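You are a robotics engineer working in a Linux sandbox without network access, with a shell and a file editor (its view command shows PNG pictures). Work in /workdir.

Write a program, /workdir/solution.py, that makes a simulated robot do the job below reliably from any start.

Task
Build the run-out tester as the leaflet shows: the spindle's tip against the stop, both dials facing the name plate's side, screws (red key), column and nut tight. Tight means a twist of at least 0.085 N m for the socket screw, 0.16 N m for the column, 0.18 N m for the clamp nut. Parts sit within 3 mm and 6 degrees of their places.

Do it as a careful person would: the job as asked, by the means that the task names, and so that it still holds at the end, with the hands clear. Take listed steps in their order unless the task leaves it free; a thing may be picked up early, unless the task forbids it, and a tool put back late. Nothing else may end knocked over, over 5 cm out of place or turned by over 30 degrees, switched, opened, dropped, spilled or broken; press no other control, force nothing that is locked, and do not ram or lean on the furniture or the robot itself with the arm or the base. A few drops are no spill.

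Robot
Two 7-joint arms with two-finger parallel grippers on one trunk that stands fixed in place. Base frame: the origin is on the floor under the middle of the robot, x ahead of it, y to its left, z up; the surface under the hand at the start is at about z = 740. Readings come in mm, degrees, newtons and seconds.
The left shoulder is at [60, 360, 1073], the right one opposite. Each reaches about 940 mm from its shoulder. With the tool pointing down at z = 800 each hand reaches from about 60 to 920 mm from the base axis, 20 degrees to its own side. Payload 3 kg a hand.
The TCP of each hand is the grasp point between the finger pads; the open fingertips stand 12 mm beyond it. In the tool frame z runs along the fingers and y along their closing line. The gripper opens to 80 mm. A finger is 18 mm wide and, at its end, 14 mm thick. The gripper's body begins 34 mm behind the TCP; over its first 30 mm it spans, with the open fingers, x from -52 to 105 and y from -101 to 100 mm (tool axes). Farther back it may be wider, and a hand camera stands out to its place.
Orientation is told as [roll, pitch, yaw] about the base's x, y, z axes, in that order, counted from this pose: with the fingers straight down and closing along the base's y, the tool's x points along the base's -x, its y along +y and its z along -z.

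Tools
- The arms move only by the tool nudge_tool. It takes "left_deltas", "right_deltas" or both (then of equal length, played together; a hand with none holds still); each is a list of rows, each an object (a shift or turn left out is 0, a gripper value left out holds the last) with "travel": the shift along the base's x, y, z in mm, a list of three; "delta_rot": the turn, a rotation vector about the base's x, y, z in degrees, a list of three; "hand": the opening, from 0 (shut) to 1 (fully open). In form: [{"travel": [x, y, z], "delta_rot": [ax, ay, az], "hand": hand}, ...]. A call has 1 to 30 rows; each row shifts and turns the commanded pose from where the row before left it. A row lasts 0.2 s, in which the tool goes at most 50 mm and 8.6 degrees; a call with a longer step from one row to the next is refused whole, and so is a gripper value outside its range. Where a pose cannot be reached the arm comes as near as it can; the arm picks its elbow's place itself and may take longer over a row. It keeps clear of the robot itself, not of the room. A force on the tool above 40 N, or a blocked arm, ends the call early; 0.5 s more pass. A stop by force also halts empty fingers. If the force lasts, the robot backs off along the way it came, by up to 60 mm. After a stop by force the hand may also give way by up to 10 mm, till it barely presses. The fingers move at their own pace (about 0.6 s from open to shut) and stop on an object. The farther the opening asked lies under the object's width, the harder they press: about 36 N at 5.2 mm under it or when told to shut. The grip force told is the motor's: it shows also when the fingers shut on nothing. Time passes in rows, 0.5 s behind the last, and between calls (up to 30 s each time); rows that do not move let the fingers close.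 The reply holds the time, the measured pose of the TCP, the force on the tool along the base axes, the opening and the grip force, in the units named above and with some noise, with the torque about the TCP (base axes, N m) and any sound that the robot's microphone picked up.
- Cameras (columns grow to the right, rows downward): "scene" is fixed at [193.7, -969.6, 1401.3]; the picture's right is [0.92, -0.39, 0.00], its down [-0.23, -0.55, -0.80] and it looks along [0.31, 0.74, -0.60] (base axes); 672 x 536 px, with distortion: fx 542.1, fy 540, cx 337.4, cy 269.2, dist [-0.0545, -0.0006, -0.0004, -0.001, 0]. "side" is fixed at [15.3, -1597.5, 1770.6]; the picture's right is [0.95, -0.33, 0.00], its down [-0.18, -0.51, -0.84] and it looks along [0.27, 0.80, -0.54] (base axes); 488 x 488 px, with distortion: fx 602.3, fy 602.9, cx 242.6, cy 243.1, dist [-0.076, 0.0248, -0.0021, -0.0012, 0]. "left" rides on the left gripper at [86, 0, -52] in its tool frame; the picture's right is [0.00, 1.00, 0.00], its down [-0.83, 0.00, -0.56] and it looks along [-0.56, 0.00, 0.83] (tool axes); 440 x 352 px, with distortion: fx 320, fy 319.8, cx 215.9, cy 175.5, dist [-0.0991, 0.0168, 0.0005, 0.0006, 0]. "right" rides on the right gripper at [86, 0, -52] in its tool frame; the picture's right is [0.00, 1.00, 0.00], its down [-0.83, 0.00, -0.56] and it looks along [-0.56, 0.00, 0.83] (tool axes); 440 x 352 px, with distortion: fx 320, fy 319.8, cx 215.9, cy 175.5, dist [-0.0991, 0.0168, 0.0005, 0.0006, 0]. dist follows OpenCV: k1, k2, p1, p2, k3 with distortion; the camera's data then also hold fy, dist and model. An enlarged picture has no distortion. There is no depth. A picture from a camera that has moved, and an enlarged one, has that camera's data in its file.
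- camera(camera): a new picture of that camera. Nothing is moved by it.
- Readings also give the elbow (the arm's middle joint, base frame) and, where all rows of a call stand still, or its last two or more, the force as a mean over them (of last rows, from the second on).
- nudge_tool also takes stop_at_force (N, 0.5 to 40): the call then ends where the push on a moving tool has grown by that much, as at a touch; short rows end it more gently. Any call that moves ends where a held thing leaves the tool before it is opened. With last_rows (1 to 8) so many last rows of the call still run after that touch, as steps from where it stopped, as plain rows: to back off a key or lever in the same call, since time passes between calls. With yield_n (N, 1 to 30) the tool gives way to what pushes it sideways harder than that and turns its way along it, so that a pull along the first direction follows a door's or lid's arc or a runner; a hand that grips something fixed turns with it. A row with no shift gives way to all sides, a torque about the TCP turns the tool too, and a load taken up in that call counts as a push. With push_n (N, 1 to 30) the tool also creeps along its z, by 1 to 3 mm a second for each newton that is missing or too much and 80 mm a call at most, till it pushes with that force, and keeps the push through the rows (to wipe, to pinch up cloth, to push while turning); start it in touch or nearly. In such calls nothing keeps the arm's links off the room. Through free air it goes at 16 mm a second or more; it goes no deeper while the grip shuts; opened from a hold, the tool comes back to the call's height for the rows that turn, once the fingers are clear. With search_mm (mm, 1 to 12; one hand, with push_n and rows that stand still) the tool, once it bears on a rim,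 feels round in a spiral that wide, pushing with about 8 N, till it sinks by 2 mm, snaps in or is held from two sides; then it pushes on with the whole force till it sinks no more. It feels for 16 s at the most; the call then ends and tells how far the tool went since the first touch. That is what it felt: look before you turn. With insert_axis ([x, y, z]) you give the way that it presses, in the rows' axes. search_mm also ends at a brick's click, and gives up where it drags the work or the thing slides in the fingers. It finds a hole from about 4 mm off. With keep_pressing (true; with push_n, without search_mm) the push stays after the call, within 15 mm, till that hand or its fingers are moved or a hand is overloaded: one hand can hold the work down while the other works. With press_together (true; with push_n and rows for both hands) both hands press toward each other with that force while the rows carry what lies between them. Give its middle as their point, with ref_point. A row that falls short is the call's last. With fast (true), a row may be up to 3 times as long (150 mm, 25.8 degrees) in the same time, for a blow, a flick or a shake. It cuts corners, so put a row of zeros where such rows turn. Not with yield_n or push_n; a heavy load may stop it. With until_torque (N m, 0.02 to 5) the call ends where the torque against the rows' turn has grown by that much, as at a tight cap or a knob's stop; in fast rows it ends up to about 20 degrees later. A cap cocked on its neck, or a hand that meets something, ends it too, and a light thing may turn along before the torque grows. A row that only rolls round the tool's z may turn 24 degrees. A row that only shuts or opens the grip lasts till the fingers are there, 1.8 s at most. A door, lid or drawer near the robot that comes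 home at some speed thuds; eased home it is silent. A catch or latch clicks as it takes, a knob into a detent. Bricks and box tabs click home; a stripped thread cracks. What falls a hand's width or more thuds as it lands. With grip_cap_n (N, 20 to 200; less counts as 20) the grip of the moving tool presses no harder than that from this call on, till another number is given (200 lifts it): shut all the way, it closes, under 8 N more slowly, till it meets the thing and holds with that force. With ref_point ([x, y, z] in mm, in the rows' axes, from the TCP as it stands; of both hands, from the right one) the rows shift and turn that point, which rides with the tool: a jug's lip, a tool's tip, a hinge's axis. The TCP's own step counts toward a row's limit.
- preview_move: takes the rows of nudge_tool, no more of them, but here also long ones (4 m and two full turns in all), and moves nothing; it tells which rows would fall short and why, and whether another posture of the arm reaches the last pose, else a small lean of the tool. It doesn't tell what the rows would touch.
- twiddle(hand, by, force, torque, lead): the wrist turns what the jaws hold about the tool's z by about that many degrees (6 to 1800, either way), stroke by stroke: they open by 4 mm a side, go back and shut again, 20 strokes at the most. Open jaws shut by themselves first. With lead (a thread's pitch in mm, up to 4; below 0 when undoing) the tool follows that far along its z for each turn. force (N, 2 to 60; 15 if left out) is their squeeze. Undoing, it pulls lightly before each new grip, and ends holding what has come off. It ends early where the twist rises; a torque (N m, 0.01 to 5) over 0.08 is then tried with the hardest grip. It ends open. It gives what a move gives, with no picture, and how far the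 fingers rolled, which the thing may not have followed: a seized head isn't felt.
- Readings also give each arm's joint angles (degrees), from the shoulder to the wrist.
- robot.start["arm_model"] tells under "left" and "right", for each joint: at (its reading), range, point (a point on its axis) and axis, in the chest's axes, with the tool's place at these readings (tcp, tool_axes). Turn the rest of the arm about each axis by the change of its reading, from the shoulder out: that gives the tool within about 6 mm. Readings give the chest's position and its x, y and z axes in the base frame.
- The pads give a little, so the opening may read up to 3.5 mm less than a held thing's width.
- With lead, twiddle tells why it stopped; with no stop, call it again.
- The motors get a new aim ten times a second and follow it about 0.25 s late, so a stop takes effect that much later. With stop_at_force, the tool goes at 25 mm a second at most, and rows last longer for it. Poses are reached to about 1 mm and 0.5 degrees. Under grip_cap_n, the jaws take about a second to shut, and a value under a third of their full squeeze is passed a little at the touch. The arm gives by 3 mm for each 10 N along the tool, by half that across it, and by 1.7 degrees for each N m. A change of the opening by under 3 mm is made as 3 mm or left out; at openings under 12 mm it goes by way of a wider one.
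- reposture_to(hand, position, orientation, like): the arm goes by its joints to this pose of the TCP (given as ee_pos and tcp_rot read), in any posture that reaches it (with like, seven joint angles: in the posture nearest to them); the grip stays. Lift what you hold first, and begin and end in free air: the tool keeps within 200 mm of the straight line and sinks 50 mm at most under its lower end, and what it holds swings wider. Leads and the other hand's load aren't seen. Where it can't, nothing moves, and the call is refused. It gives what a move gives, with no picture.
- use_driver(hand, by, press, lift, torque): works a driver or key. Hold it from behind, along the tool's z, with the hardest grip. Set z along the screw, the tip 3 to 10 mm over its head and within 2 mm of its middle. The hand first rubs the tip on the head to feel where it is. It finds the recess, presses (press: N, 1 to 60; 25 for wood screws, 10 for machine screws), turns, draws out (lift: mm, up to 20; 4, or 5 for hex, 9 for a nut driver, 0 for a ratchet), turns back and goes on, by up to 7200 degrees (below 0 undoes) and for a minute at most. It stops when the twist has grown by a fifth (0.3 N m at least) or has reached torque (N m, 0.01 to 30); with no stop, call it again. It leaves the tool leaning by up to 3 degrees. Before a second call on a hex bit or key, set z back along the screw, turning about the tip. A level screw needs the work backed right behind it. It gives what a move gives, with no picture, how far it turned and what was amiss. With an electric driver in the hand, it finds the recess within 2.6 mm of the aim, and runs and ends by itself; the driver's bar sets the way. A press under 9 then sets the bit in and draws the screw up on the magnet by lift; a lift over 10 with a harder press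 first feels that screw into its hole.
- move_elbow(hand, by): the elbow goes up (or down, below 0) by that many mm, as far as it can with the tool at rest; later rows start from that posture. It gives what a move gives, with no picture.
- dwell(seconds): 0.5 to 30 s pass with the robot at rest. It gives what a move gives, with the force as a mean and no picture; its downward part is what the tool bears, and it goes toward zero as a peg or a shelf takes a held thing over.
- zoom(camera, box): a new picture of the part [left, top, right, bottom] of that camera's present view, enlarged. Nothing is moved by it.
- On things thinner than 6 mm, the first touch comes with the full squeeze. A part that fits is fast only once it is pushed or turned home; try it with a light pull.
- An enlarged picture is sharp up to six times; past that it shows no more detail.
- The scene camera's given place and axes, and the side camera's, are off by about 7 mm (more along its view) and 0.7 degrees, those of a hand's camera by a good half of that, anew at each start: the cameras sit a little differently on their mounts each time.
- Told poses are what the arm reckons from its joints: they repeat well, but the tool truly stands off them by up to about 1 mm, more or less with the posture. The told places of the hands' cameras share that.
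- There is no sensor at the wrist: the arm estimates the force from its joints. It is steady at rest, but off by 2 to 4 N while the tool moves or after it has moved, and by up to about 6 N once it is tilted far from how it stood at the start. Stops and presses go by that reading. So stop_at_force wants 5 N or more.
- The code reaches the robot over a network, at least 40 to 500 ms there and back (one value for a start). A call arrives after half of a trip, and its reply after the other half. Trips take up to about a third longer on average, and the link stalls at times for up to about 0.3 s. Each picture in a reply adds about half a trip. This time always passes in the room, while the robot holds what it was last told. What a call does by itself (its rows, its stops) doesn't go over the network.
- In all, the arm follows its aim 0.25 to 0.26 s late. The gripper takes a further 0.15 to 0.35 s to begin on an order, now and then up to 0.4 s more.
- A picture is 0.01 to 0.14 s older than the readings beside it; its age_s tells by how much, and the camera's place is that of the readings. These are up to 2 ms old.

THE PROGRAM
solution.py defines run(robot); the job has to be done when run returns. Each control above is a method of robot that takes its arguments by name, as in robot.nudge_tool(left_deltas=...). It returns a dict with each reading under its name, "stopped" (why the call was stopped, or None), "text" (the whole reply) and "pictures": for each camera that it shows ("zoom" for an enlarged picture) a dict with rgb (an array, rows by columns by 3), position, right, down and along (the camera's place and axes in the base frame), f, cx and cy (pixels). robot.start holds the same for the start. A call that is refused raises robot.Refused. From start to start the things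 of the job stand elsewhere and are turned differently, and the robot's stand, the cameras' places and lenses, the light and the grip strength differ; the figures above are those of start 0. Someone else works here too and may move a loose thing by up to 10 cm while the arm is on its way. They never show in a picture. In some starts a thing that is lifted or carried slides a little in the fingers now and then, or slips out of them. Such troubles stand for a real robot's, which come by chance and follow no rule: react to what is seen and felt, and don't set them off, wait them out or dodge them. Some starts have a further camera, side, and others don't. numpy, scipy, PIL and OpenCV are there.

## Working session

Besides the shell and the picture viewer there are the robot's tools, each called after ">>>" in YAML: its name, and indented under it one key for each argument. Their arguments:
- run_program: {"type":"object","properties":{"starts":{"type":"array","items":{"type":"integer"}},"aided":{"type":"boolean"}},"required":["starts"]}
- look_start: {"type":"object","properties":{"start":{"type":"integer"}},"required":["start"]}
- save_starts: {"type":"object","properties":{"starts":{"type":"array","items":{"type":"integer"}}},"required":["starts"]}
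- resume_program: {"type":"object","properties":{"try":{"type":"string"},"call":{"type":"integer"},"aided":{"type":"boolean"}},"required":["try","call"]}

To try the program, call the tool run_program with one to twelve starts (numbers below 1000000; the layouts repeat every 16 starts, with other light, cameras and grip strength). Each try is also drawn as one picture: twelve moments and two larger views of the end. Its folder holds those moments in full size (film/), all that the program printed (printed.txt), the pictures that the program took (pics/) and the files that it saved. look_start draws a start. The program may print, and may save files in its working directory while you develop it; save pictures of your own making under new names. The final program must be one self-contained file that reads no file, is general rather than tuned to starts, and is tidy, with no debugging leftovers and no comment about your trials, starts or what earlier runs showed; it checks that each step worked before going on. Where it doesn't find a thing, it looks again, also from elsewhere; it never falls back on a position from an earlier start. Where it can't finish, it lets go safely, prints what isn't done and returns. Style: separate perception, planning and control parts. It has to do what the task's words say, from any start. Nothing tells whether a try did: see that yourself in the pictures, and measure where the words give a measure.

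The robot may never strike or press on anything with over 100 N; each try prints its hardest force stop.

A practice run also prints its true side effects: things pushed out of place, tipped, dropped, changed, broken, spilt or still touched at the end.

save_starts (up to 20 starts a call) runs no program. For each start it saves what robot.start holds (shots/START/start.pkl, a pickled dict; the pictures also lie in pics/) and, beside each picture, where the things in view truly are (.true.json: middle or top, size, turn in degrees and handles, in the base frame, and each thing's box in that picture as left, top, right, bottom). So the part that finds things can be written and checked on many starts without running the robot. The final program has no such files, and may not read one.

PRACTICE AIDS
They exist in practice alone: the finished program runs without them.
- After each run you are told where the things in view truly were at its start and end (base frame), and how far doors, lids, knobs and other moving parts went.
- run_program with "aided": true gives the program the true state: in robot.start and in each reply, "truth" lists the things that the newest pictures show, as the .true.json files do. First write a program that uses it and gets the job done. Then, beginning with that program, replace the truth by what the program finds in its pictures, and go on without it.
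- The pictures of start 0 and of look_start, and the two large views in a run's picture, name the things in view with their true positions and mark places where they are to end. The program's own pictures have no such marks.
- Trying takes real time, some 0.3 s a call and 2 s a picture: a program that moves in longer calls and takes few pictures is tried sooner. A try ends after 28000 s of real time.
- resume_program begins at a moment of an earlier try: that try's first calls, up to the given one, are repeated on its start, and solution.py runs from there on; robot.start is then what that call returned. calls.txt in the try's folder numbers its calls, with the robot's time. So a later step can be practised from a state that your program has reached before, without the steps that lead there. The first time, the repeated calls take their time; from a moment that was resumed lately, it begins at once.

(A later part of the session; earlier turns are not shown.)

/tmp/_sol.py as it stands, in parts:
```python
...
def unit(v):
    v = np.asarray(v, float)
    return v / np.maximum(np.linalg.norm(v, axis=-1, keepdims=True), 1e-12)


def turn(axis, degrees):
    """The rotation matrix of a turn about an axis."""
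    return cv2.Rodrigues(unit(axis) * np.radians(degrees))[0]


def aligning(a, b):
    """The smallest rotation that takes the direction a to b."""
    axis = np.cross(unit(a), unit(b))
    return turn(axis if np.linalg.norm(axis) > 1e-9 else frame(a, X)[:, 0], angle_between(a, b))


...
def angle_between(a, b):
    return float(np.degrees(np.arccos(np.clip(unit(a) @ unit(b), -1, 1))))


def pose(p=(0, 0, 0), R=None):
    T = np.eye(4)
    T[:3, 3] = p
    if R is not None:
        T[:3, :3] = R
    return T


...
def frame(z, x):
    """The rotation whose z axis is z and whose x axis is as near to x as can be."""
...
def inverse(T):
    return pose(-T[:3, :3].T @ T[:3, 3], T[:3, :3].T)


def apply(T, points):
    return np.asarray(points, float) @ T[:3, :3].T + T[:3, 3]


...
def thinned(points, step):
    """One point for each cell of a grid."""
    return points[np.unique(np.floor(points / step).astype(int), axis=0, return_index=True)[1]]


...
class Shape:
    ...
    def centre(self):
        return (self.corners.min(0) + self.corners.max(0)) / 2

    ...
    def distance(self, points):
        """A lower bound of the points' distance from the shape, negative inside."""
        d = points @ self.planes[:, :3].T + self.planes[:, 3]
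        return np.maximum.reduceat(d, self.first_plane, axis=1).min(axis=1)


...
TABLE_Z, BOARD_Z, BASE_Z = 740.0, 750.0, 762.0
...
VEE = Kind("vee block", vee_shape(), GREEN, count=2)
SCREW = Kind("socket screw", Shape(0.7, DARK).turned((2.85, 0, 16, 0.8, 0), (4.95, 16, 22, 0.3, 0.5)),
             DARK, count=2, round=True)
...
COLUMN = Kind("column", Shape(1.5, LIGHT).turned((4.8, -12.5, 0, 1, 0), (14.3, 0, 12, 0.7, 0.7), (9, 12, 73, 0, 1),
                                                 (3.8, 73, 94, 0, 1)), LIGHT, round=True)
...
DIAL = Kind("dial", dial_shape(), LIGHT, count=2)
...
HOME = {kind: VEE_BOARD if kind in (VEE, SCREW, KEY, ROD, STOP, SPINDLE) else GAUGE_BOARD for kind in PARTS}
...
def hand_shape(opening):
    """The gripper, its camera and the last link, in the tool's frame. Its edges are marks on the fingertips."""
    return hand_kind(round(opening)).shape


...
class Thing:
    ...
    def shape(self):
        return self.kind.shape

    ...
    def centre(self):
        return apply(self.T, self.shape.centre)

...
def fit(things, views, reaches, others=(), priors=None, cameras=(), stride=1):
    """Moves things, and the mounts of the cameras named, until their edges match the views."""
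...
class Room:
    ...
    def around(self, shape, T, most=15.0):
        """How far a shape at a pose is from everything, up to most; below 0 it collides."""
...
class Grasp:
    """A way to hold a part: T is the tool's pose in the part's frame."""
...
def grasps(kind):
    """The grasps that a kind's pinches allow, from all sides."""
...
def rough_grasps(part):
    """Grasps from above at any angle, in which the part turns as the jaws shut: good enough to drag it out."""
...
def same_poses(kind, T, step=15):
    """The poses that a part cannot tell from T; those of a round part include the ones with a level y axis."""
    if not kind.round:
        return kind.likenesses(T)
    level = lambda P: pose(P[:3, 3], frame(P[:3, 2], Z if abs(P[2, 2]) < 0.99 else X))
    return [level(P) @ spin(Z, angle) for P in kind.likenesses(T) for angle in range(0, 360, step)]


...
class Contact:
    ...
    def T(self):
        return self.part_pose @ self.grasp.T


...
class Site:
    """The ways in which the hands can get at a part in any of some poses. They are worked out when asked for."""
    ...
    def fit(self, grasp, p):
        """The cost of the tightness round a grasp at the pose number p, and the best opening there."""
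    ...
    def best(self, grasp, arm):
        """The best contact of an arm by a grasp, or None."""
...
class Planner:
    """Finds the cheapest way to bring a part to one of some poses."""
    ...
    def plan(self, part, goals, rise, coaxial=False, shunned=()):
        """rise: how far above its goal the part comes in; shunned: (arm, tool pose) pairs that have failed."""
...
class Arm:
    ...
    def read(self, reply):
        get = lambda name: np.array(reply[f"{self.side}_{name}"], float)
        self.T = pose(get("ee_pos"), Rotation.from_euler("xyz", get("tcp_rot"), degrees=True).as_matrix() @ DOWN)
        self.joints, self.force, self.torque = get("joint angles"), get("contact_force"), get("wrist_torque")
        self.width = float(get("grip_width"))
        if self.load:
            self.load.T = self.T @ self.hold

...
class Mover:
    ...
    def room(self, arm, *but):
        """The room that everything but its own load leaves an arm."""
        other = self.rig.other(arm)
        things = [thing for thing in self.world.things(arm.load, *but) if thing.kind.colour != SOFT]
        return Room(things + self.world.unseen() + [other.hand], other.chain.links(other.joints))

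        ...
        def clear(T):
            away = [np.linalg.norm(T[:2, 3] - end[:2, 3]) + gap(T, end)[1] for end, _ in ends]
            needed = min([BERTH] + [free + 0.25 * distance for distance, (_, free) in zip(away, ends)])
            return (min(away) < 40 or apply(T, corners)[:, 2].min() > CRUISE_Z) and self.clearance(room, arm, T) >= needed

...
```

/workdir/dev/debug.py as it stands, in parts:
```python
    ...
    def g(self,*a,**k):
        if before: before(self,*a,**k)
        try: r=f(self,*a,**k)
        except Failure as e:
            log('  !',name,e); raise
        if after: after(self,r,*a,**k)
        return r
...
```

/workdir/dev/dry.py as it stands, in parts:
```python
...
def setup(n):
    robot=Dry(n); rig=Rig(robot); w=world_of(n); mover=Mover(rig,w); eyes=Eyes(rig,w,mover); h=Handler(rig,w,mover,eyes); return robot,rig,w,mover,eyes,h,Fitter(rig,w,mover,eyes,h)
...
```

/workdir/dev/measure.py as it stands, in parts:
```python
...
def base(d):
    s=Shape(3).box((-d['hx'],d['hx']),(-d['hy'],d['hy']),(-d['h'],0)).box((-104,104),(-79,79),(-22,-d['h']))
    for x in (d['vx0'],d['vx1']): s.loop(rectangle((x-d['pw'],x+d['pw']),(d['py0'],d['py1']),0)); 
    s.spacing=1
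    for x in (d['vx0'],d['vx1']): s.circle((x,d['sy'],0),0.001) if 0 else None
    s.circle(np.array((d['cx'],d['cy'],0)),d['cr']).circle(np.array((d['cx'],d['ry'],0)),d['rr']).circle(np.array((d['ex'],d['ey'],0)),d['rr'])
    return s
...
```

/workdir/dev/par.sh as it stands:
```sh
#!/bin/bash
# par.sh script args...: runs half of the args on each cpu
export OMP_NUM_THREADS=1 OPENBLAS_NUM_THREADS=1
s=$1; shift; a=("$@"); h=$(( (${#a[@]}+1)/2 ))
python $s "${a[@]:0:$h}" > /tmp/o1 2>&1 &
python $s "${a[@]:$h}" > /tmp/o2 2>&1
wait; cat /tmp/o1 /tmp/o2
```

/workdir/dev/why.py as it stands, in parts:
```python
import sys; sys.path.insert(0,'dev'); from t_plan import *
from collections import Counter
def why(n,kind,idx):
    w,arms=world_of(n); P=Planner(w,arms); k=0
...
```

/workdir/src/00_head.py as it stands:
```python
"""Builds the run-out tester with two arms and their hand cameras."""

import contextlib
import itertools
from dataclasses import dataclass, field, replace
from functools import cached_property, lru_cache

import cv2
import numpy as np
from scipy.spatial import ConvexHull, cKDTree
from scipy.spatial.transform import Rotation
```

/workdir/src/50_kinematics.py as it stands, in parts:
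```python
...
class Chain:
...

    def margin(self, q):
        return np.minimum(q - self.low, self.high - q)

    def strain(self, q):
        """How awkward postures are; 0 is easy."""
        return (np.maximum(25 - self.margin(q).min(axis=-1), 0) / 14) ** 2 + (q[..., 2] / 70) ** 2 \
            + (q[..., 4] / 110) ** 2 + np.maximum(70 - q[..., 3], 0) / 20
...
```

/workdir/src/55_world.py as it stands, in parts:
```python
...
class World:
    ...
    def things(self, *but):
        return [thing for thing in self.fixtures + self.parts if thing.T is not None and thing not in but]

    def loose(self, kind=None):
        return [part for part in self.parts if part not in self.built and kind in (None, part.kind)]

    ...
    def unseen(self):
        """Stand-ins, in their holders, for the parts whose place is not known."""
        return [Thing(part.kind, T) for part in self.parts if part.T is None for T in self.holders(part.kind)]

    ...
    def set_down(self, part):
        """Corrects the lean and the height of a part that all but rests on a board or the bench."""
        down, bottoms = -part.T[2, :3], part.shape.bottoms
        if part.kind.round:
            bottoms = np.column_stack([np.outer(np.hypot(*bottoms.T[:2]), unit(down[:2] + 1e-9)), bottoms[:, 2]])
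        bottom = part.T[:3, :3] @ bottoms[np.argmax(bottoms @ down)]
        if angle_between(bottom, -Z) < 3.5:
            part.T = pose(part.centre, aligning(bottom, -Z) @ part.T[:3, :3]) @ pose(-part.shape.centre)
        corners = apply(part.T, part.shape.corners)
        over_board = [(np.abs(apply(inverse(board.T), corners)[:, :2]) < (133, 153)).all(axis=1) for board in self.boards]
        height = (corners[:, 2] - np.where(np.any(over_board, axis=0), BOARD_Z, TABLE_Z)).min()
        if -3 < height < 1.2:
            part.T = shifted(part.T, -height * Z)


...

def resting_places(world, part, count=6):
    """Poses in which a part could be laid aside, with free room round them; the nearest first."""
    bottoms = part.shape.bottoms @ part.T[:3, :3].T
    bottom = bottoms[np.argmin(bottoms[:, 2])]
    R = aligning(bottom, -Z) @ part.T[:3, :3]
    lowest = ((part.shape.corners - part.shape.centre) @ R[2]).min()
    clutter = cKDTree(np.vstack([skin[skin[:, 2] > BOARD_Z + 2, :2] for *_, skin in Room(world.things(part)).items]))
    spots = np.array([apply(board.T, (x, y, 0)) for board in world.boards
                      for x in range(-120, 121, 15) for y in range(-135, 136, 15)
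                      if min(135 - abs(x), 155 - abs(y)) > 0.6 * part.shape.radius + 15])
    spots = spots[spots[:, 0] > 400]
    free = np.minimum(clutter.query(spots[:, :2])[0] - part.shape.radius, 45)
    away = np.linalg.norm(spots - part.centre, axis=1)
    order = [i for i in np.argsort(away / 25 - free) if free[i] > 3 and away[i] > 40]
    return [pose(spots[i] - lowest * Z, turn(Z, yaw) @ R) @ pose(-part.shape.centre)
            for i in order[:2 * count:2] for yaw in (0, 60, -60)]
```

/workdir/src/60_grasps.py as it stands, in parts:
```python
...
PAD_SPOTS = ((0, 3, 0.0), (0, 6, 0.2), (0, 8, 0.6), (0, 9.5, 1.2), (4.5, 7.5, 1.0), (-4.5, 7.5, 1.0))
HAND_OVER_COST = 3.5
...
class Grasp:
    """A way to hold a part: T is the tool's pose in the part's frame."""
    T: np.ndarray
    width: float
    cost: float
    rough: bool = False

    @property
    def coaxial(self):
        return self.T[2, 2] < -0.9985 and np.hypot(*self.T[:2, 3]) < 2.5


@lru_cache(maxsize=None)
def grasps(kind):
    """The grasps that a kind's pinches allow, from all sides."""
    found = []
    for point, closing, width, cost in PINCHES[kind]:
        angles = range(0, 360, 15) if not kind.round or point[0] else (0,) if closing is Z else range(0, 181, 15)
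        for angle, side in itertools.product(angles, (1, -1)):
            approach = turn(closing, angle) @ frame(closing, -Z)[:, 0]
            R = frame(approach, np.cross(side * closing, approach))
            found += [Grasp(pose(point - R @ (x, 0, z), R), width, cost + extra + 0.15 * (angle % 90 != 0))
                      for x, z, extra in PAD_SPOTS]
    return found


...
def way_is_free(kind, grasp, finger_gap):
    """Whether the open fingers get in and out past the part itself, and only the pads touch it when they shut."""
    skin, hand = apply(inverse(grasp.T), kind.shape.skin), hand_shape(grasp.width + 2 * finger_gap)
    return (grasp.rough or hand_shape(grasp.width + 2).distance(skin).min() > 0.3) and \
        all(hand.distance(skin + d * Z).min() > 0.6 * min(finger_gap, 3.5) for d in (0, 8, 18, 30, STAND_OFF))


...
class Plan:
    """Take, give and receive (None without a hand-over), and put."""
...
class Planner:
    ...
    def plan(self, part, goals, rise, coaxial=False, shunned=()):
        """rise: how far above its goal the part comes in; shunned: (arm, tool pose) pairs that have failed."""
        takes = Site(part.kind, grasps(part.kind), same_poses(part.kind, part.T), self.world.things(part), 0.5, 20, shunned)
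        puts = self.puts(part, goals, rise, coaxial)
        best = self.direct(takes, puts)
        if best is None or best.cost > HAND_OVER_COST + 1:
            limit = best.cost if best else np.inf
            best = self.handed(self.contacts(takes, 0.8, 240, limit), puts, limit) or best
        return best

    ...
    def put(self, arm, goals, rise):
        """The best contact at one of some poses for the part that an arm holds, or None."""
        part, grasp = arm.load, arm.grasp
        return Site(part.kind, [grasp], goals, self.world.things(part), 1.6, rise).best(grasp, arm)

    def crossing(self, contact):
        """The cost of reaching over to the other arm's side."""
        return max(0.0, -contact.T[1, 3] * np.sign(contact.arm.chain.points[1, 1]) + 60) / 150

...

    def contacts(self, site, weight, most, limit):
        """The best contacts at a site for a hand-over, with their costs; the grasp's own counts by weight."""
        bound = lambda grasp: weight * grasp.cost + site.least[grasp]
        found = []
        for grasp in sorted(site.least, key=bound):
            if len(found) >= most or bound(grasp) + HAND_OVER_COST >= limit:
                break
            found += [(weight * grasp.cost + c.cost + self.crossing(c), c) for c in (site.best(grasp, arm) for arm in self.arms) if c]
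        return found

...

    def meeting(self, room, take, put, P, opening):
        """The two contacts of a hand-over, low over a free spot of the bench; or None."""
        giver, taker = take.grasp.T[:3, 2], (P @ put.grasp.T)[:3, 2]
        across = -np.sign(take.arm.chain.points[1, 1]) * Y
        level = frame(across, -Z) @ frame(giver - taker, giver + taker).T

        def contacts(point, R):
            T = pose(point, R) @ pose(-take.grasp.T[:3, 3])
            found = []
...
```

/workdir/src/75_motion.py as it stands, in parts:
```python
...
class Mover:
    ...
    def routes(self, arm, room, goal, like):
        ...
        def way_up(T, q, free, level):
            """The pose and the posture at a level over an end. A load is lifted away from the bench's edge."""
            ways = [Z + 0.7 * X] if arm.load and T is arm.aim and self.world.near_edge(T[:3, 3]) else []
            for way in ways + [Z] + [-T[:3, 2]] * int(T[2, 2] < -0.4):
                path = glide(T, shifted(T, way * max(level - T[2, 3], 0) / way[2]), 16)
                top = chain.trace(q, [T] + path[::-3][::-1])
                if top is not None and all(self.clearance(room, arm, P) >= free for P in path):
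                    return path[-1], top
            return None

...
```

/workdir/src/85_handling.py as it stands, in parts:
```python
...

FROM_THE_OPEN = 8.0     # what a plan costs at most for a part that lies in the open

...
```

```bash
cd /workdir && python - <<'E'
import sys; sys.path.insert(0,'dev'); from edit import sub
sub('src/50_kinematics.py',
("""    def margin(self, q):
        return np.minimum(q - self.low, self.high - q)
""","""    def margin(self, q):
        \"\"\"How far the joints are from their ends. With the wrist straight, its two rolls count as one.\"\"\"
        margin, roll = np.minimum(q - self.low, self.high - q), q[..., 6] + q[..., 4] * np.maximum(np.cos(np.radians(q[..., 5])), 0)
        margin[..., 6] = np.minimum(margin[..., 6], np.minimum(roll - self.low[6], self.high[6] - roll))
        return margin
"""))
sub('src/75_motion.py',
("""            for way in ways + [Z] + [-T[:3, 2]] * int(T[2, 2] < -0.4):
""","""            outward = unit((T[:3, 3] - chain.shoulder) * (1, 1, 0))
            for way in ways + [Z, Z + 0.6 * outward] + [Z - 1.5 * T[:3, 2]] * int(T[2, 2] < 0.2):
"""))
E
cat dev/show.py | head -20; python dev/show.py 3:socket 4:socket 11:socket 14:socket 1:column 10:column
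```

```text
import sys; sys.path.insert(0,'dev'); from t_fix import *
ims=[]
KINDS={k.name:k for k in PARTS+(BASE,VEE_BOARD,GAUGE_BOARD)}
for a in sys.argv[1:]:
    n,name=a.split(':'); n=int(n); d,cams,V=views_of(n); th,mo=pickle.load(open(f'/workdir/data/fix{n}.pkl','rb'))
    for c,m in zip(cams.values(),mo): c.mount=m
    for v in V: v.place()
    th=[Thing(KINDS[k],T) for k,T in th if T is not None]
    tr=[t for t in truth(n) if t['name'].startswith(name)]
    for u in tr:
        c=np.array(u['centre']); vs=(2,4,6) if c[1]>th[0].T[1,3] else (3,5,7)
        ims+=[draw(V[i],[t for t in th[3:] if np.linalg.norm(t.centre-c)<80],others=th,crop=(c,max(u['size'])*.6+12),size=290) for i in vs]
grid(ims,6)
```

View /tmp/m.png

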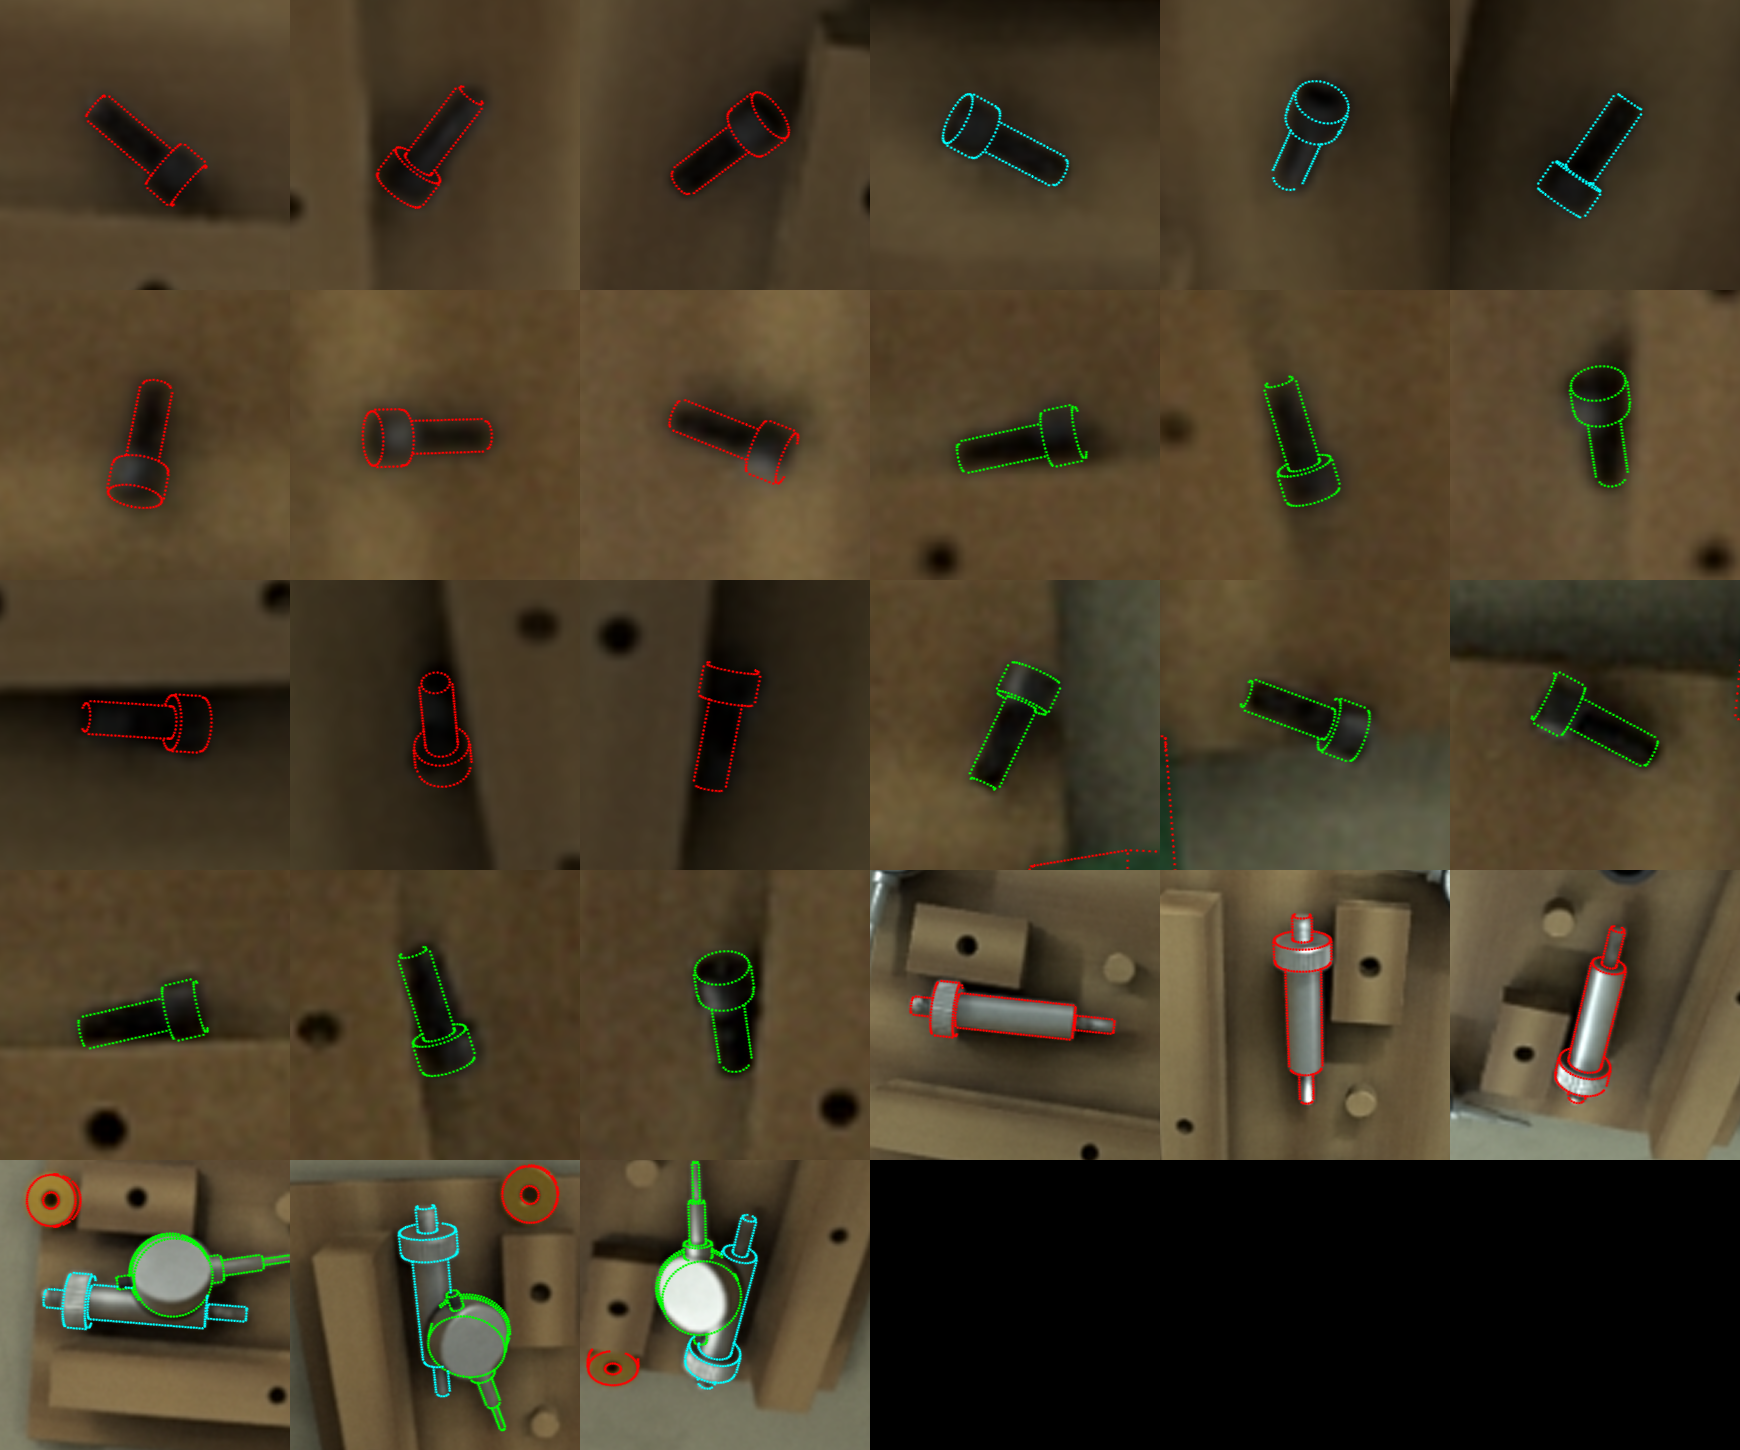

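```bash
cd /workdir && python - <<'E'
import sys; sys.path.insert(0,'dev'); from edit import sub
sub('src/55_world.py',("if angle_between(bottom, -Z) < 3.5:","if angle_between(bottom, -Z) < max(3.5, 120 / part.shape.radius):"))
E
cat > /tmp/a.py <<'E'
import sys; sys.path.insert(0,'/workdir/dev'); from dry import *
for n,kind in ((3,SCREW),(4,SCREW),(11,SCREW),(14,SCREW),(1,COLUMN),(10,COLUMN)):
    robot,rig,w,mover,eyes,h,f=setup(n)
    for p in w.loose(VEE)+(w.loose(DIAL) if n==10 else []): p.T=None
    for part in w.loose(kind):
        b=[b for b in w.boards if b.kind is HOME[kind]][0]; L=inverse(b.T)@part.T
        places=resting_places(w,part); things=w.things(part)
        print(n,kind.name,part.centre.round(),'board',apply(L,part.shape.centre).round(1),L[:3,2].round(2),'places',len(places))
        for ways,poses in ((grasps(kind), same_poses(kind, part.T)), (rough_grasps(part), [part.T])):
            ways=[Grasp(inverse(part.T) @ P @ g.T, g.width, g.cost, g.rough) for P in poses for g in ways if (P @ g.T)[2, 2] < -0.7]
            s=Site(kind,ways,[part.T],things,.5,20); fits=[g for g in ways if s.fit(g,0)[1]]
            ok=[g for g in fits if any(s.best(g,a) for a in rig.arms)]
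            print('    ways',len(ways),'fit',len(fits),'reach',len(ok),[ (round(g.width),round(angle_between((part.T@g.T)[:3,2],-Z))) for g in ok[:6]])
E
python /tmp/a.py
```

```text
3 socket screw [489. 290. 754.] board [-26.2  69.9   4.4] [ 0.89 -0.44  0.13] places 18
    ways 1524 fit 32 reach 32 [(10, 8), (10, 8), (10, 8), (10, 8), (10, 8), (10, 8)]
    ways 723 fit 379 reach 374 [(20, 0), (23, 0), (23, 0), (23, 0), (23, 0), (23, 0)]
3 socket screw [421. 351. 754.] board [-84.2  -1.    4.4] [-0.77  0.62  0.13] places 18
    ways 1524 fit 0 reach 0 []
    ways 727 fit 49 reach 49 [(21, 0), (21, 0), (21, 0), (18, 0), (21, 20), (19, 20)]
4 socket screw [432. 450. 754.] board [-93.2 -42.    4.3] [0.29 0.95 0.13] places 18
    ways 1524 fit 55 reach 26 [(10, 22), (10, 22), (10, 7), (10, 7), (10, 7), (10, 8)]
    ways 727 fit 714 reach 545 [(11, 0), (11, 0), (11, 0), (11, 0), (12, 0), (12, 0)]
4 socket screw [483. 411. 754.] board [-50.9   6.3   4.4] [-0.98 -0.14  0.13] places 18
    ways 1524 fit 0 reach 0 []
    ways 726 fit 8 reach 6 [(23, 0), (21, 0), (23, 20), (23, 20), (22, 0), (23, 0)]
11 socket screw [371. 384. 754.] board [-27.8 -37.8   4.7] [0.12 0.98 0.13] places 18
    ways 1524 fit 48 reach 32 [(10, 22), (10, 22), (10, 22), (10, 22), (10, 22), (10, 22)]
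    ways 717 fit 332 reach 143 [(11, 0), (11, 0), (11, 0), (11, 0), (11, 20), (11, 20)]
11 socket screw [454. 422. 757.] board [-63.4  46.2   7.6] [-0.97  0.1  -0.22] places 18
    ways 1596 fit 0 reach 0 []
    ways 733 fit 8 reach 8 [(23, 20), (23, 20), (23, 20), (13, 20), (23, 0), (23, 20)]
14 socket screw [474. 440. 754.] board [-124.9  -44.1    5.3] [-0.45 -0.88  0.13] places 18
    ways 1524 fit 160 reach 79 [(10, 37), (10, 37), (10, 22), (10, 22), (10, 22), (10, 7)]
    ways 718 fit 715 reach 571 [(9, 0), (10, 0), (11, 0), (15, 0), (15, 0), (16, 0)]
14 socket screw [528. 360. 754.] board [-42.9   6.4   5.1] [-0.97 -0.19  0.13] places 18
    ways 1524 fit 0 reach 0 []
    ways 727 fit 8 reach 8 [(23, 0), (21, 0), (23, 20), (23, 20), (21, 0), (23, 0)]
1 column [ 457. -292.  762.] board [51.1 52.3 12.2] [-1.   -0.04 -0.09] places 0
    ways 3072 fit 89 reach 89 [(18, 5), (18, 5), (18, 5), (18, 5), (18, 5), (18, 5)]
    ways 846 fit 73 reach 73 [(60, 0), (48, 0), (56, 0), (59, 20), (12, 0), (38, 0)]
10 column [ 476. -426.  762.] board [71.9 76.1 12.8] [-1.    0.01 -0.09] places 0
    ways 3072 fit 0 reach 0 []
    ways 847 fit 50 reach 37 [(61, 0), (28, 0), (57, 0), (50, 0), (44, 0), (34, 0)]
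```

```bash
cd /workdir && python - <<'E'
import sys,re; sys.path.insert(0,'dev'); from edit import sub
p='src/60_grasps.py'; s=open(p).read()
a=s.index('    def contacts(self, site'); b=s.index('    def meeting(')
s=s[:a]+'''    def contacts(self, site, weight, limit):
        """The best few contacts of each family at a site, with their costs; the grasp's own counts by weight."""
        bound = lambda grasp: weight * grasp.cost + site.least[grasp]
        found, taken = [], Counter()
        for grasp in sorted(site.least, key=bound):
            if bound(grasp) + HAND_OVER_COST >= limit:
                break
            if taken[grasp.family] < 8:
                contacts = list(filter(None, (site.best(grasp, arm) for arm in self.arms)))
                found += [(weight * grasp.cost + contact.cost + self.crossing(contact), contact) for contact in contacts]
                taken[grasp.family] += bool(contacts)
        return found

    def handed(self, takes, site, limit):
        """The best plan with a hand-over from one of the rated contacts takes that costs less than limit, or None."""
        puts = self.contacts(site, 1.2, limit - min([cost for cost, _ in takes], default=np.inf))
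        if not puts:
            return None
        turns = same_poses(site.kind, np.eye(4), 45)
        tools = np.array([[P @ put.grasp.T for P in turns] for _, put in puts])
        widths = np.array([[put.grasp.width] for _, put in puts])
        costs = np.array([[cost + a + HAND_OVER_COST for a, _ in puts] for cost, _ in takes])
        possible = np.array([tips_apart(take.grasp, tools, widths) & [[put.arm is not take.arm] for _, put in puts]
                             for _, take in takes]) & (costs < limit)[:, :, None]
        choices = np.argwhere(possible)
        best, tried = None, 0
        for t, p, k in choices[np.argsort(costs[choices[:, 0], choices[:, 1]], kind="stable")][:6000]:
            (_, take), (_, put), cost = takes[t], puts[p], costs[t, p]
            if cost + 0.3 >= limit or tried > (10 if best else 60):
                break
            tightness, opening = hands_apart(take.grasp, put.grasp, tuple(turns[k].ravel()))
            if cost + tightness < limit:
                tried += 1
                meeting = self.meeting(site.room, take, put, turns[k], opening)
                if meeting and cost + tightness + meeting[0].cost + meeting[1].cost < limit:
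                    limit = cost + tightness + meeting[0].cost + meeting[1].cost
                    best = Plan(limit, take, put, *meeting)
        return best

'''+s[b:]
open(p,'w').write(s)
sub(p,("self.contacts(takes, 0.8, 240, limit)","self.contacts(takes, 0.8, limit)"),
('''    """A way to hold a part: T is the tool's pose in the part's frame."""''','''    """A way to hold a part: T is the tool's pose in the part's frame. A family differs only in the way of approach."""'''),
("    rough: bool = False\n","    rough: bool = False\n    family: tuple = ()\n"),
("""width, cost + extra + 0.15 * (angle % 90 != 0))
                      for x, z, extra in PAD_SPOTS]""","""width, cost + extra + 0.15 * (angle % 90 != 0),
                            family=(point, width, x, z)) for x, z, extra in PAD_SPOTS]"""),
('''@lru_cache(maxsize=None)
def hands_apart(''','''def tips_apart(giver, tools, widths):
    """A quick test of many tool poses on a part: whether their fingertips stay off those of a hand that holds it."""
    T = inverse(giver.T) @ tools
    apart = T[..., 2, 2] < 0.55
    for x, side, out, z in itertools.product((-6.5, 0, 6.5), (-1, 1), (1, 12), (12, 2)):
        p = T[..., :3, 3] + x * T[..., :3, 0] + (side * (widths / 2 + out))[..., None] * T[..., :3, 1] + z * T[..., :3, 2]
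        apart &= (np.abs(p[..., 0]) > 10.5) | (p[..., 2] > 13) | (np.abs(np.abs(p[..., 1]) - giver.width / 2 - 7) > 9)
    return apart


@lru_cache(maxsize=None)
def hands_apart('''))
sub('src/00_head.py',("from dataclasses","from collections import Counter\nfrom dataclasses"))
p='src/55_world.py'; s=open(p).read()
s=s[:s.index('def resting_places')]+'''def resting_places(world, part, count=8):
    """Poses in which a part could be laid aside, on a board or between the two, with free room round them."""
    bottoms = part.shape.bottoms @ part.T[:3, :3].T
    level = aligning(bottoms[np.argmin(bottoms[:, 2])], -Z) @ part.T[:3, :3]
    body = (part.shape.skin - part.shape.centre) @ level.T
    plan_view = thinned(body * (1, 1, 0), 5)
    things = world.things(part) + world.unseen()
    skins = np.vstack([apply(thing.T, thing.shape.skin) for thing in things])
    right, left = sorted(board.centre[1] for board in world.boards)
    on_boards = [apply(board.T, (x, y, 0)) for board in world.boards for x in range(-105, 106, 15) for y in range(-120, 121, 15)]
    between = [(x, y, TABLE_Z) for x in range(400, 680, 15) for y in np.arange(right, left, 15)]
    rated = []
    for spots in (np.array(on_boards), np.array(between)):
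        empty = [thing.shape.distance(apply(inverse(thing.T), spots + 5 * Z)) > 3 for thing in things]
        spots = spots[np.all(empty, axis=0) & (spots[:, 0] > max(400, world.front + 70))]
        if len(spots):
            clutter = cKDTree(skins[skins[:, 2] > spots[0, 2] - 3, :2])
            away = np.linalg.norm(spots - part.centre, axis=1)
            for yaws in ((0,), (45, -135), (90, -90), (-45, 135)):
                outline = plan_view @ turn(Z, yaws[0]).T
                free = clutter.query((spots[:, None] + outline)[..., :2], distance_upper_bound=45)[0].min(axis=1).clip(0, 45)
                rated += [(away[i] / 25 - free[i], spots[i], yaws) for i in np.flatnonzero((free > 8) & (away > 40))]
    chosen = []
    for _, spot, yaws in sorted(rated, key=lambda entry: entry[0]):
        if len(chosen) < 2 * count and all(np.linalg.norm(spot - other) > 40 or yaws != turns for other, turns in chosen):
            chosen.append((spot, yaws))
    return [pose(spot - body[:, 2].min() * Z, turn(Z, yaws[0]) @ level) @ pose(-part.shape.centre) for spot, yaws in chosen]
'''
s=s.replace("for yaws in ((0,), (45, -135), (90, -90), (-45, 135)):","for yaw in (0, 45, -45, 90, -90):").replace("yaws[0]","yaw").replace("yaws != turns","yaw != turned").replace("other, turns in","other, turned in").replace("yaws","yaw").replace("count=8","count=16").replace("2 * count","count")
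open(p,'w').write(s)
sub('src/85_handling.py',("FROM_THE_OPEN = 8.0     # what a plan costs at most for a part that lies in the open","FROM_THE_OPEN = 9.0     # about what a plan costs at most for a part that lies in the open"))
E
C=8 timeout 570 dev/par.sh dev/dry.py 1 2 3 4 8 10 11 14 | uniq | cut -c1-140
```

```text
== layout 1
   plan socket screw tilt82 6s None
   aside socket screw 1s 5.6 l w10 o22 lean8 c2.1 | l w10 o14 lean8 c1.6
   plan socket screw tilt82 5s None
   aside socket screw 0s 1.2 l w10 o22 lean8 c0.2 | l w10 o22 lean8 c0.1
   plan socket screw tilt82 5s None
   FAIL socket screw: no grasp of the socket screw was found @bring>fetch>uncover
   plan socket screw tilt82 5s None
   aside socket screw 0s 1.2 l w10 o22 lean8 c0.2 | l w10 o22 lean8 c0.1
   plan socket screw tilt82 5s 9.7 l w10 o22 lean22 c1.1 | l w10 o22 lean60 c6.6
   aside spindle 2s 1.5 l w8 o20 lean15 c0.1 | l w8 o20 lean4 c0.3
   plan column tilt95 8s 8.4 r w18 o25 lean5 c0.7 | l w8 o20 lean0 c0.0 HO lean52
   sim 706s calls 419 pics 68 repost 100 cpu 63
== layout 2
   plan socket screw tilt82 5s 9.7 l w6 o13 lean8 c2.3 | r w10 o22 lean0 c0.0 HO lean52
Traceback (most recent call last):
  File "/workdir/dev/dry.py", line 74, in <module>
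    try: f.release(f.put_in(part,seat,seat.kind in (COLUMN,NUT)),seat); break
                   ~~~~~~~~^^^^^^^^^^^^^^^^^^^^^^^^^^^^^^^^^^^^^
  File "/tmp/_sol.py", line 2520, in put_in
    contact = self.bring(part, self.world.base, same_poses(part.kind, seat.loose), seat.entry, mates, coaxial)
  File "/tmp/_sol.py", line 2480, in bring
    arm = self.handler.fetch(part, places(), entry + HOVER, coaxial)
  File "/tmp/_sol.py", line 2325, in fetch
    plan = self.uncover(part, goals, rise, coaxial)
  File "/tmp/_sol.py", line 2342, in uncover
    plan = self.planner.plan(part, goals, rise, coaxial, self.shunned)
  File "/workdir/dev/dry.py", line 55, in g
    t=time.time(); r=f(s,*a,**k); after(r,time.time()-t,*a); return r
                     ~^^^^^^^^^^
  File "/tmp/_sol.py", line 1622, in plan
    best = self.handed(self.contacts(takes, 0.8, limit), puts, limit) or best
           ~~~~~~~~~~~^^^^^^^^^^^^^^^^^^^^^^^^^^^^^^^^^^^^^^^^^^^^^^^
  File "/tmp/_sol.py", line 1694, in handed
    for _, take in takes]) & (costs < limit)[:, :, None]
                             ~~~~~~~~~~~~~~~^^^^^^^^^^^^
IndexError: too many indices for array: array is 1-dimensional, but 2 were indexed
== layout 8
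Traceback (most recent call last):
  File "/workdir/dev/dry.py", line 74, in <module>
    try: f.release(f.put_in(part,seat,seat.kind in (COLUMN,NUT)),seat); break
                   ~~~~~~~~^^^^^^^^^^^^^^^^^^^^^^^^^^^^^^^^^^^^^
  File "/tmp/_sol.py", line 2520, in put_in
    contact = self.bring(part, self.world.base, same_poses(part.kind, seat.loose), seat.entry, mates, coaxial)
  File "/tmp/_sol.py", line 2480, in bring
    arm = self.handler.fetch(part, places(), entry + HOVER, coaxial)
  File "/tmp/_sol.py", line 2325, in fetch
    plan = self.uncover(part, goals, rise, coaxial)
  File "/tmp/_sol.py", line 2342, in uncover
    plan = self.planner.plan(part, goals, rise, coaxial, self.shunned)
  File "/workdir/dev/dry.py", line 55, in g
    t=time.time(); r=f(s,*a,**k); after(r,time.time()-t,*a); return r
                     ~^^^^^^^^^^
  File "/tmp/_sol.py", line 1622, in plan
    best = self.handed(self.contacts(takes, 0.8, limit), puts, limit) or best
           ~~~~~~~~~~~^^^^^^^^^^^^^^^^^^^^^^^^^^^^^^^^^^^^^^^^^^^^^^^
  File "/tmp/_sol.py", line 1694, in handed
    for _, take in takes]) & (costs < limit)[:, :, None]
                             ~~~~~~~~~~~~~~~^^^^^^^^^^^^
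IndexError: too many indices for array: array is 1-dimensional, but 2 were indexed
```

```bash
cd /workdir && python - <<'E'
import sys,re; sys.path.insert(0,'dev'); from edit import sub
sub('src/60_grasps.py',("""        puts = self.contacts(site, 1.2, limit - min([cost for cost, _ in takes], default=np.inf))
""","""        puts = takes and self.contacts(site, 1.2, limit - min(cost for cost, _ in takes))
"""))
E
cat > /tmp/a.py <<'E'
import sys; sys.path.insert(0,'/workdir/dev'); from dry import *
robot,rig,w,mover,eyes,h,f=setup(1)
for p,s in zip(w.loose(VEE),SEATS): p.T=w.base.T@s.T; w.built.append(p)
part=w.loose(SCREW)[0]; part.T=resting_places(w,part)[0]; print(part.T.round(2))
P=h.planner; seat=SEATS[2]; goals=[w.base.T@T for T in same_poses(SCREW,seat.loose)]
takes=Site(SCREW,grasps(SCREW),same_poses(SCREW,part.T),w.things(part),.5,20); puts=P.puts(part,goals,19.4,False)
for site,wt in ((takes,.8),(puts,1.2)):
    cs=P.contacts(site,wt,np.inf); print(Counter((c.grasp.family[0][2],)+c.grasp.family[1:]+(c.arm.side[0],) for _,c in cs))
g=[g for g in grasps(SCREW) if g.family==((0,0,3),5.7,0,9.5)]
for x in g[10:18]:
    p=np.argmin(takes.bounds[x]); T=takes.poses[p]@x.T
    print(round(angle_between(T[:3,2],-Z)),round(takes.room.around(hand_shape(17.7),T,1),2),way_is_free(SCREW,x,6.0),takes.fit(x,p))
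E
python /tmp/a.py
```

```text
[[-1.6000e-01 -1.2000e-01  9.8000e-01  5.2422e+02]
 [-2.0000e-01 -9.7000e-01 -1.5000e-01  2.0276e+02]
 [ 9.7000e-01 -2.2000e-01  1.3000e-01  7.4265e+02]
 [ 0.0000e+00  0.0000e+00  0.0000e+00  1.0000e+00]]
Counter({(19, 9.9, 0, 9.5, 'r'): 8, (20, 9.9, 0, 9.5, 'r'): 8, (19, 9.9, 0, 9.5, 'l'): 6, (20, 9.9, 0, 9.5, 'l'): 6, (19, 9.9, -4.5, 7.5, 'l'): 5, (19, 9.9, -4.5, 7.5, 'r'): 5, (20, 9.9, -4.5, 7.5, 'l'): 5, (20, 9.9, -4.5, 7.5, 'r'): 5, (19, 9.9, 0, 8, 'l'): 4, (19, 9.9, 0, 8, 'r'): 4, (20, 9.9, 0, 8, 'l'): 4, (20, 9.9, 0, 8, 'r'): 4, (19, 9.9, 4.5, 7.5, 'r'): 4, (20, 9.9, 4.5, 7.5, 'r'): 4, (5, 5.7, 0, 9.5, 'l'): 4, (5, 5.7, 0, 9.5, 'r'): 4, (3, 5.7, 0, 9.5, 'l'): 4, (3, 5.7, 0, 9.5, 'r'): 4, (19, 9.9, 4.5, 7.5, 'l'): 3, (20, 9.9, 4.5, 7.5, 'l'): 3})
Counter({(19, 9.9, 0, 3, 'l'): 8, (20, 9.9, 0, 3, 'l'): 8, (19, 9.9, 0, 8, 'l'): 8, (19, 9.9, 0, 8, 'r'): 8, (20, 9.9, 0, 8, 'l'): 8, (20, 9.9, 0, 8, 'r'): 8, (19, 9.9, 4.5, 7.5, 'r'): 8, (19, 9.9, -4.5, 7.5, 'l'): 8, (19, 9.9, 0, 9.5, 'l'): 8, (19, 9.9, 0, 9.5, 'r'): 8, (20, 9.9, 4.5, 7.5, 'r'): 8, (20, 9.9, -4.5, 7.5, 'l'): 8, (20, 9.9, 0, 9.5, 'l'): 8, (20, 9.9, 0, 9.5, 'r'): 8, (19, 9.9, 0, 3, 'r'): 7, (19, 9.9, 0, 6, 'l'): 7, (19, 9.9, 0, 6, 'r'): 7, (20, 9.9, 0, 3, 'r'): 7, (20, 9.9, 0, 6, 'l'): 7, (20, 9.9, 0, 6, 'r'): 7, (19, 9.9, 4.5, 7.5, 'l'): 7, (19, 9.9, -4.5, 7.5, 'r'): 7, (20, 9.9, 4.5, 7.5, 'l'): 7, (20, 9.9, -4.5, 7.5, 'r'): 7})
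7 -0.28 True (np.float64(0.1971341115602476), 17.7)
7 -0.28 True (np.float64(0.1971341115602476), 17.7)
8 -0.29 True (np.float64(0.19874491727044596), 17.7)
8 -0.29 True (np.float64(0.19874491727044596), 17.7)
23 -1.76 True (inf, None)
23 -1.76 True (inf, None)
38 -2.9 True (inf, None)
38 -7.76 True (inf, None)
```

```bash
cd /workdir && cat >> /tmp/a.py <<'E'
_m=Planner.meeting
def m(s,room,take,put,P,op):
    r=_m(s,room,take,put,P,op); C[(bool(r),take.arm.side,round(angle_between(take.grasp.T[:3,2],(P@put.grasp.T)[:3,2])))]+=1; return r
C=Counter(); Planner.meeting=m
_h=sol.hands_apart
def ha(*a):
    r=_h(*a); C['ha',r[0]<np.inf]+=1; return r
sol.hands_apart=ha
for T in resting_places(w,part)[:5]:
    part.T=T; C.clear(); print(pl(P.plan(part,goals,19.4)),dict(C))
E
python /tmp/a.py | tail -5
```

```text
7.8 l w6 o18 lean8 c0.2 | r w10 o22 lean0 c0.0 HO lean52 {('ha', False): 70, ('ha', np.True_): 27, (True, 'left', 90): 11}
8.2 l w6 o18 lean8 c0.2 | r w10 o22 lean0 c0.0 HO lean52 {('ha', False): 70, ('ha', np.True_): 27, (True, 'left', 90): 11}
7.8 l w6 o18 lean8 c0.2 | r w10 o22 lean0 c0.0 HO lean52 {('ha', False): 32, ('ha', np.True_): 19, (True, 'left', 90): 11}
8.2 l w6 o18 lean8 c0.2 | r w10 o22 lean0 c0.0 HO lean52 {('ha', False): 54, ('ha', np.True_): 27, (True, 'left', 90): 11}
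7.8 l w6 o18 lean8 c0.2 | r w10 o22 lean0 c0.0 HO lean52 {('ha', False): 70, ('ha', np.True_): 27, (True, 'left', 90): 11}
```

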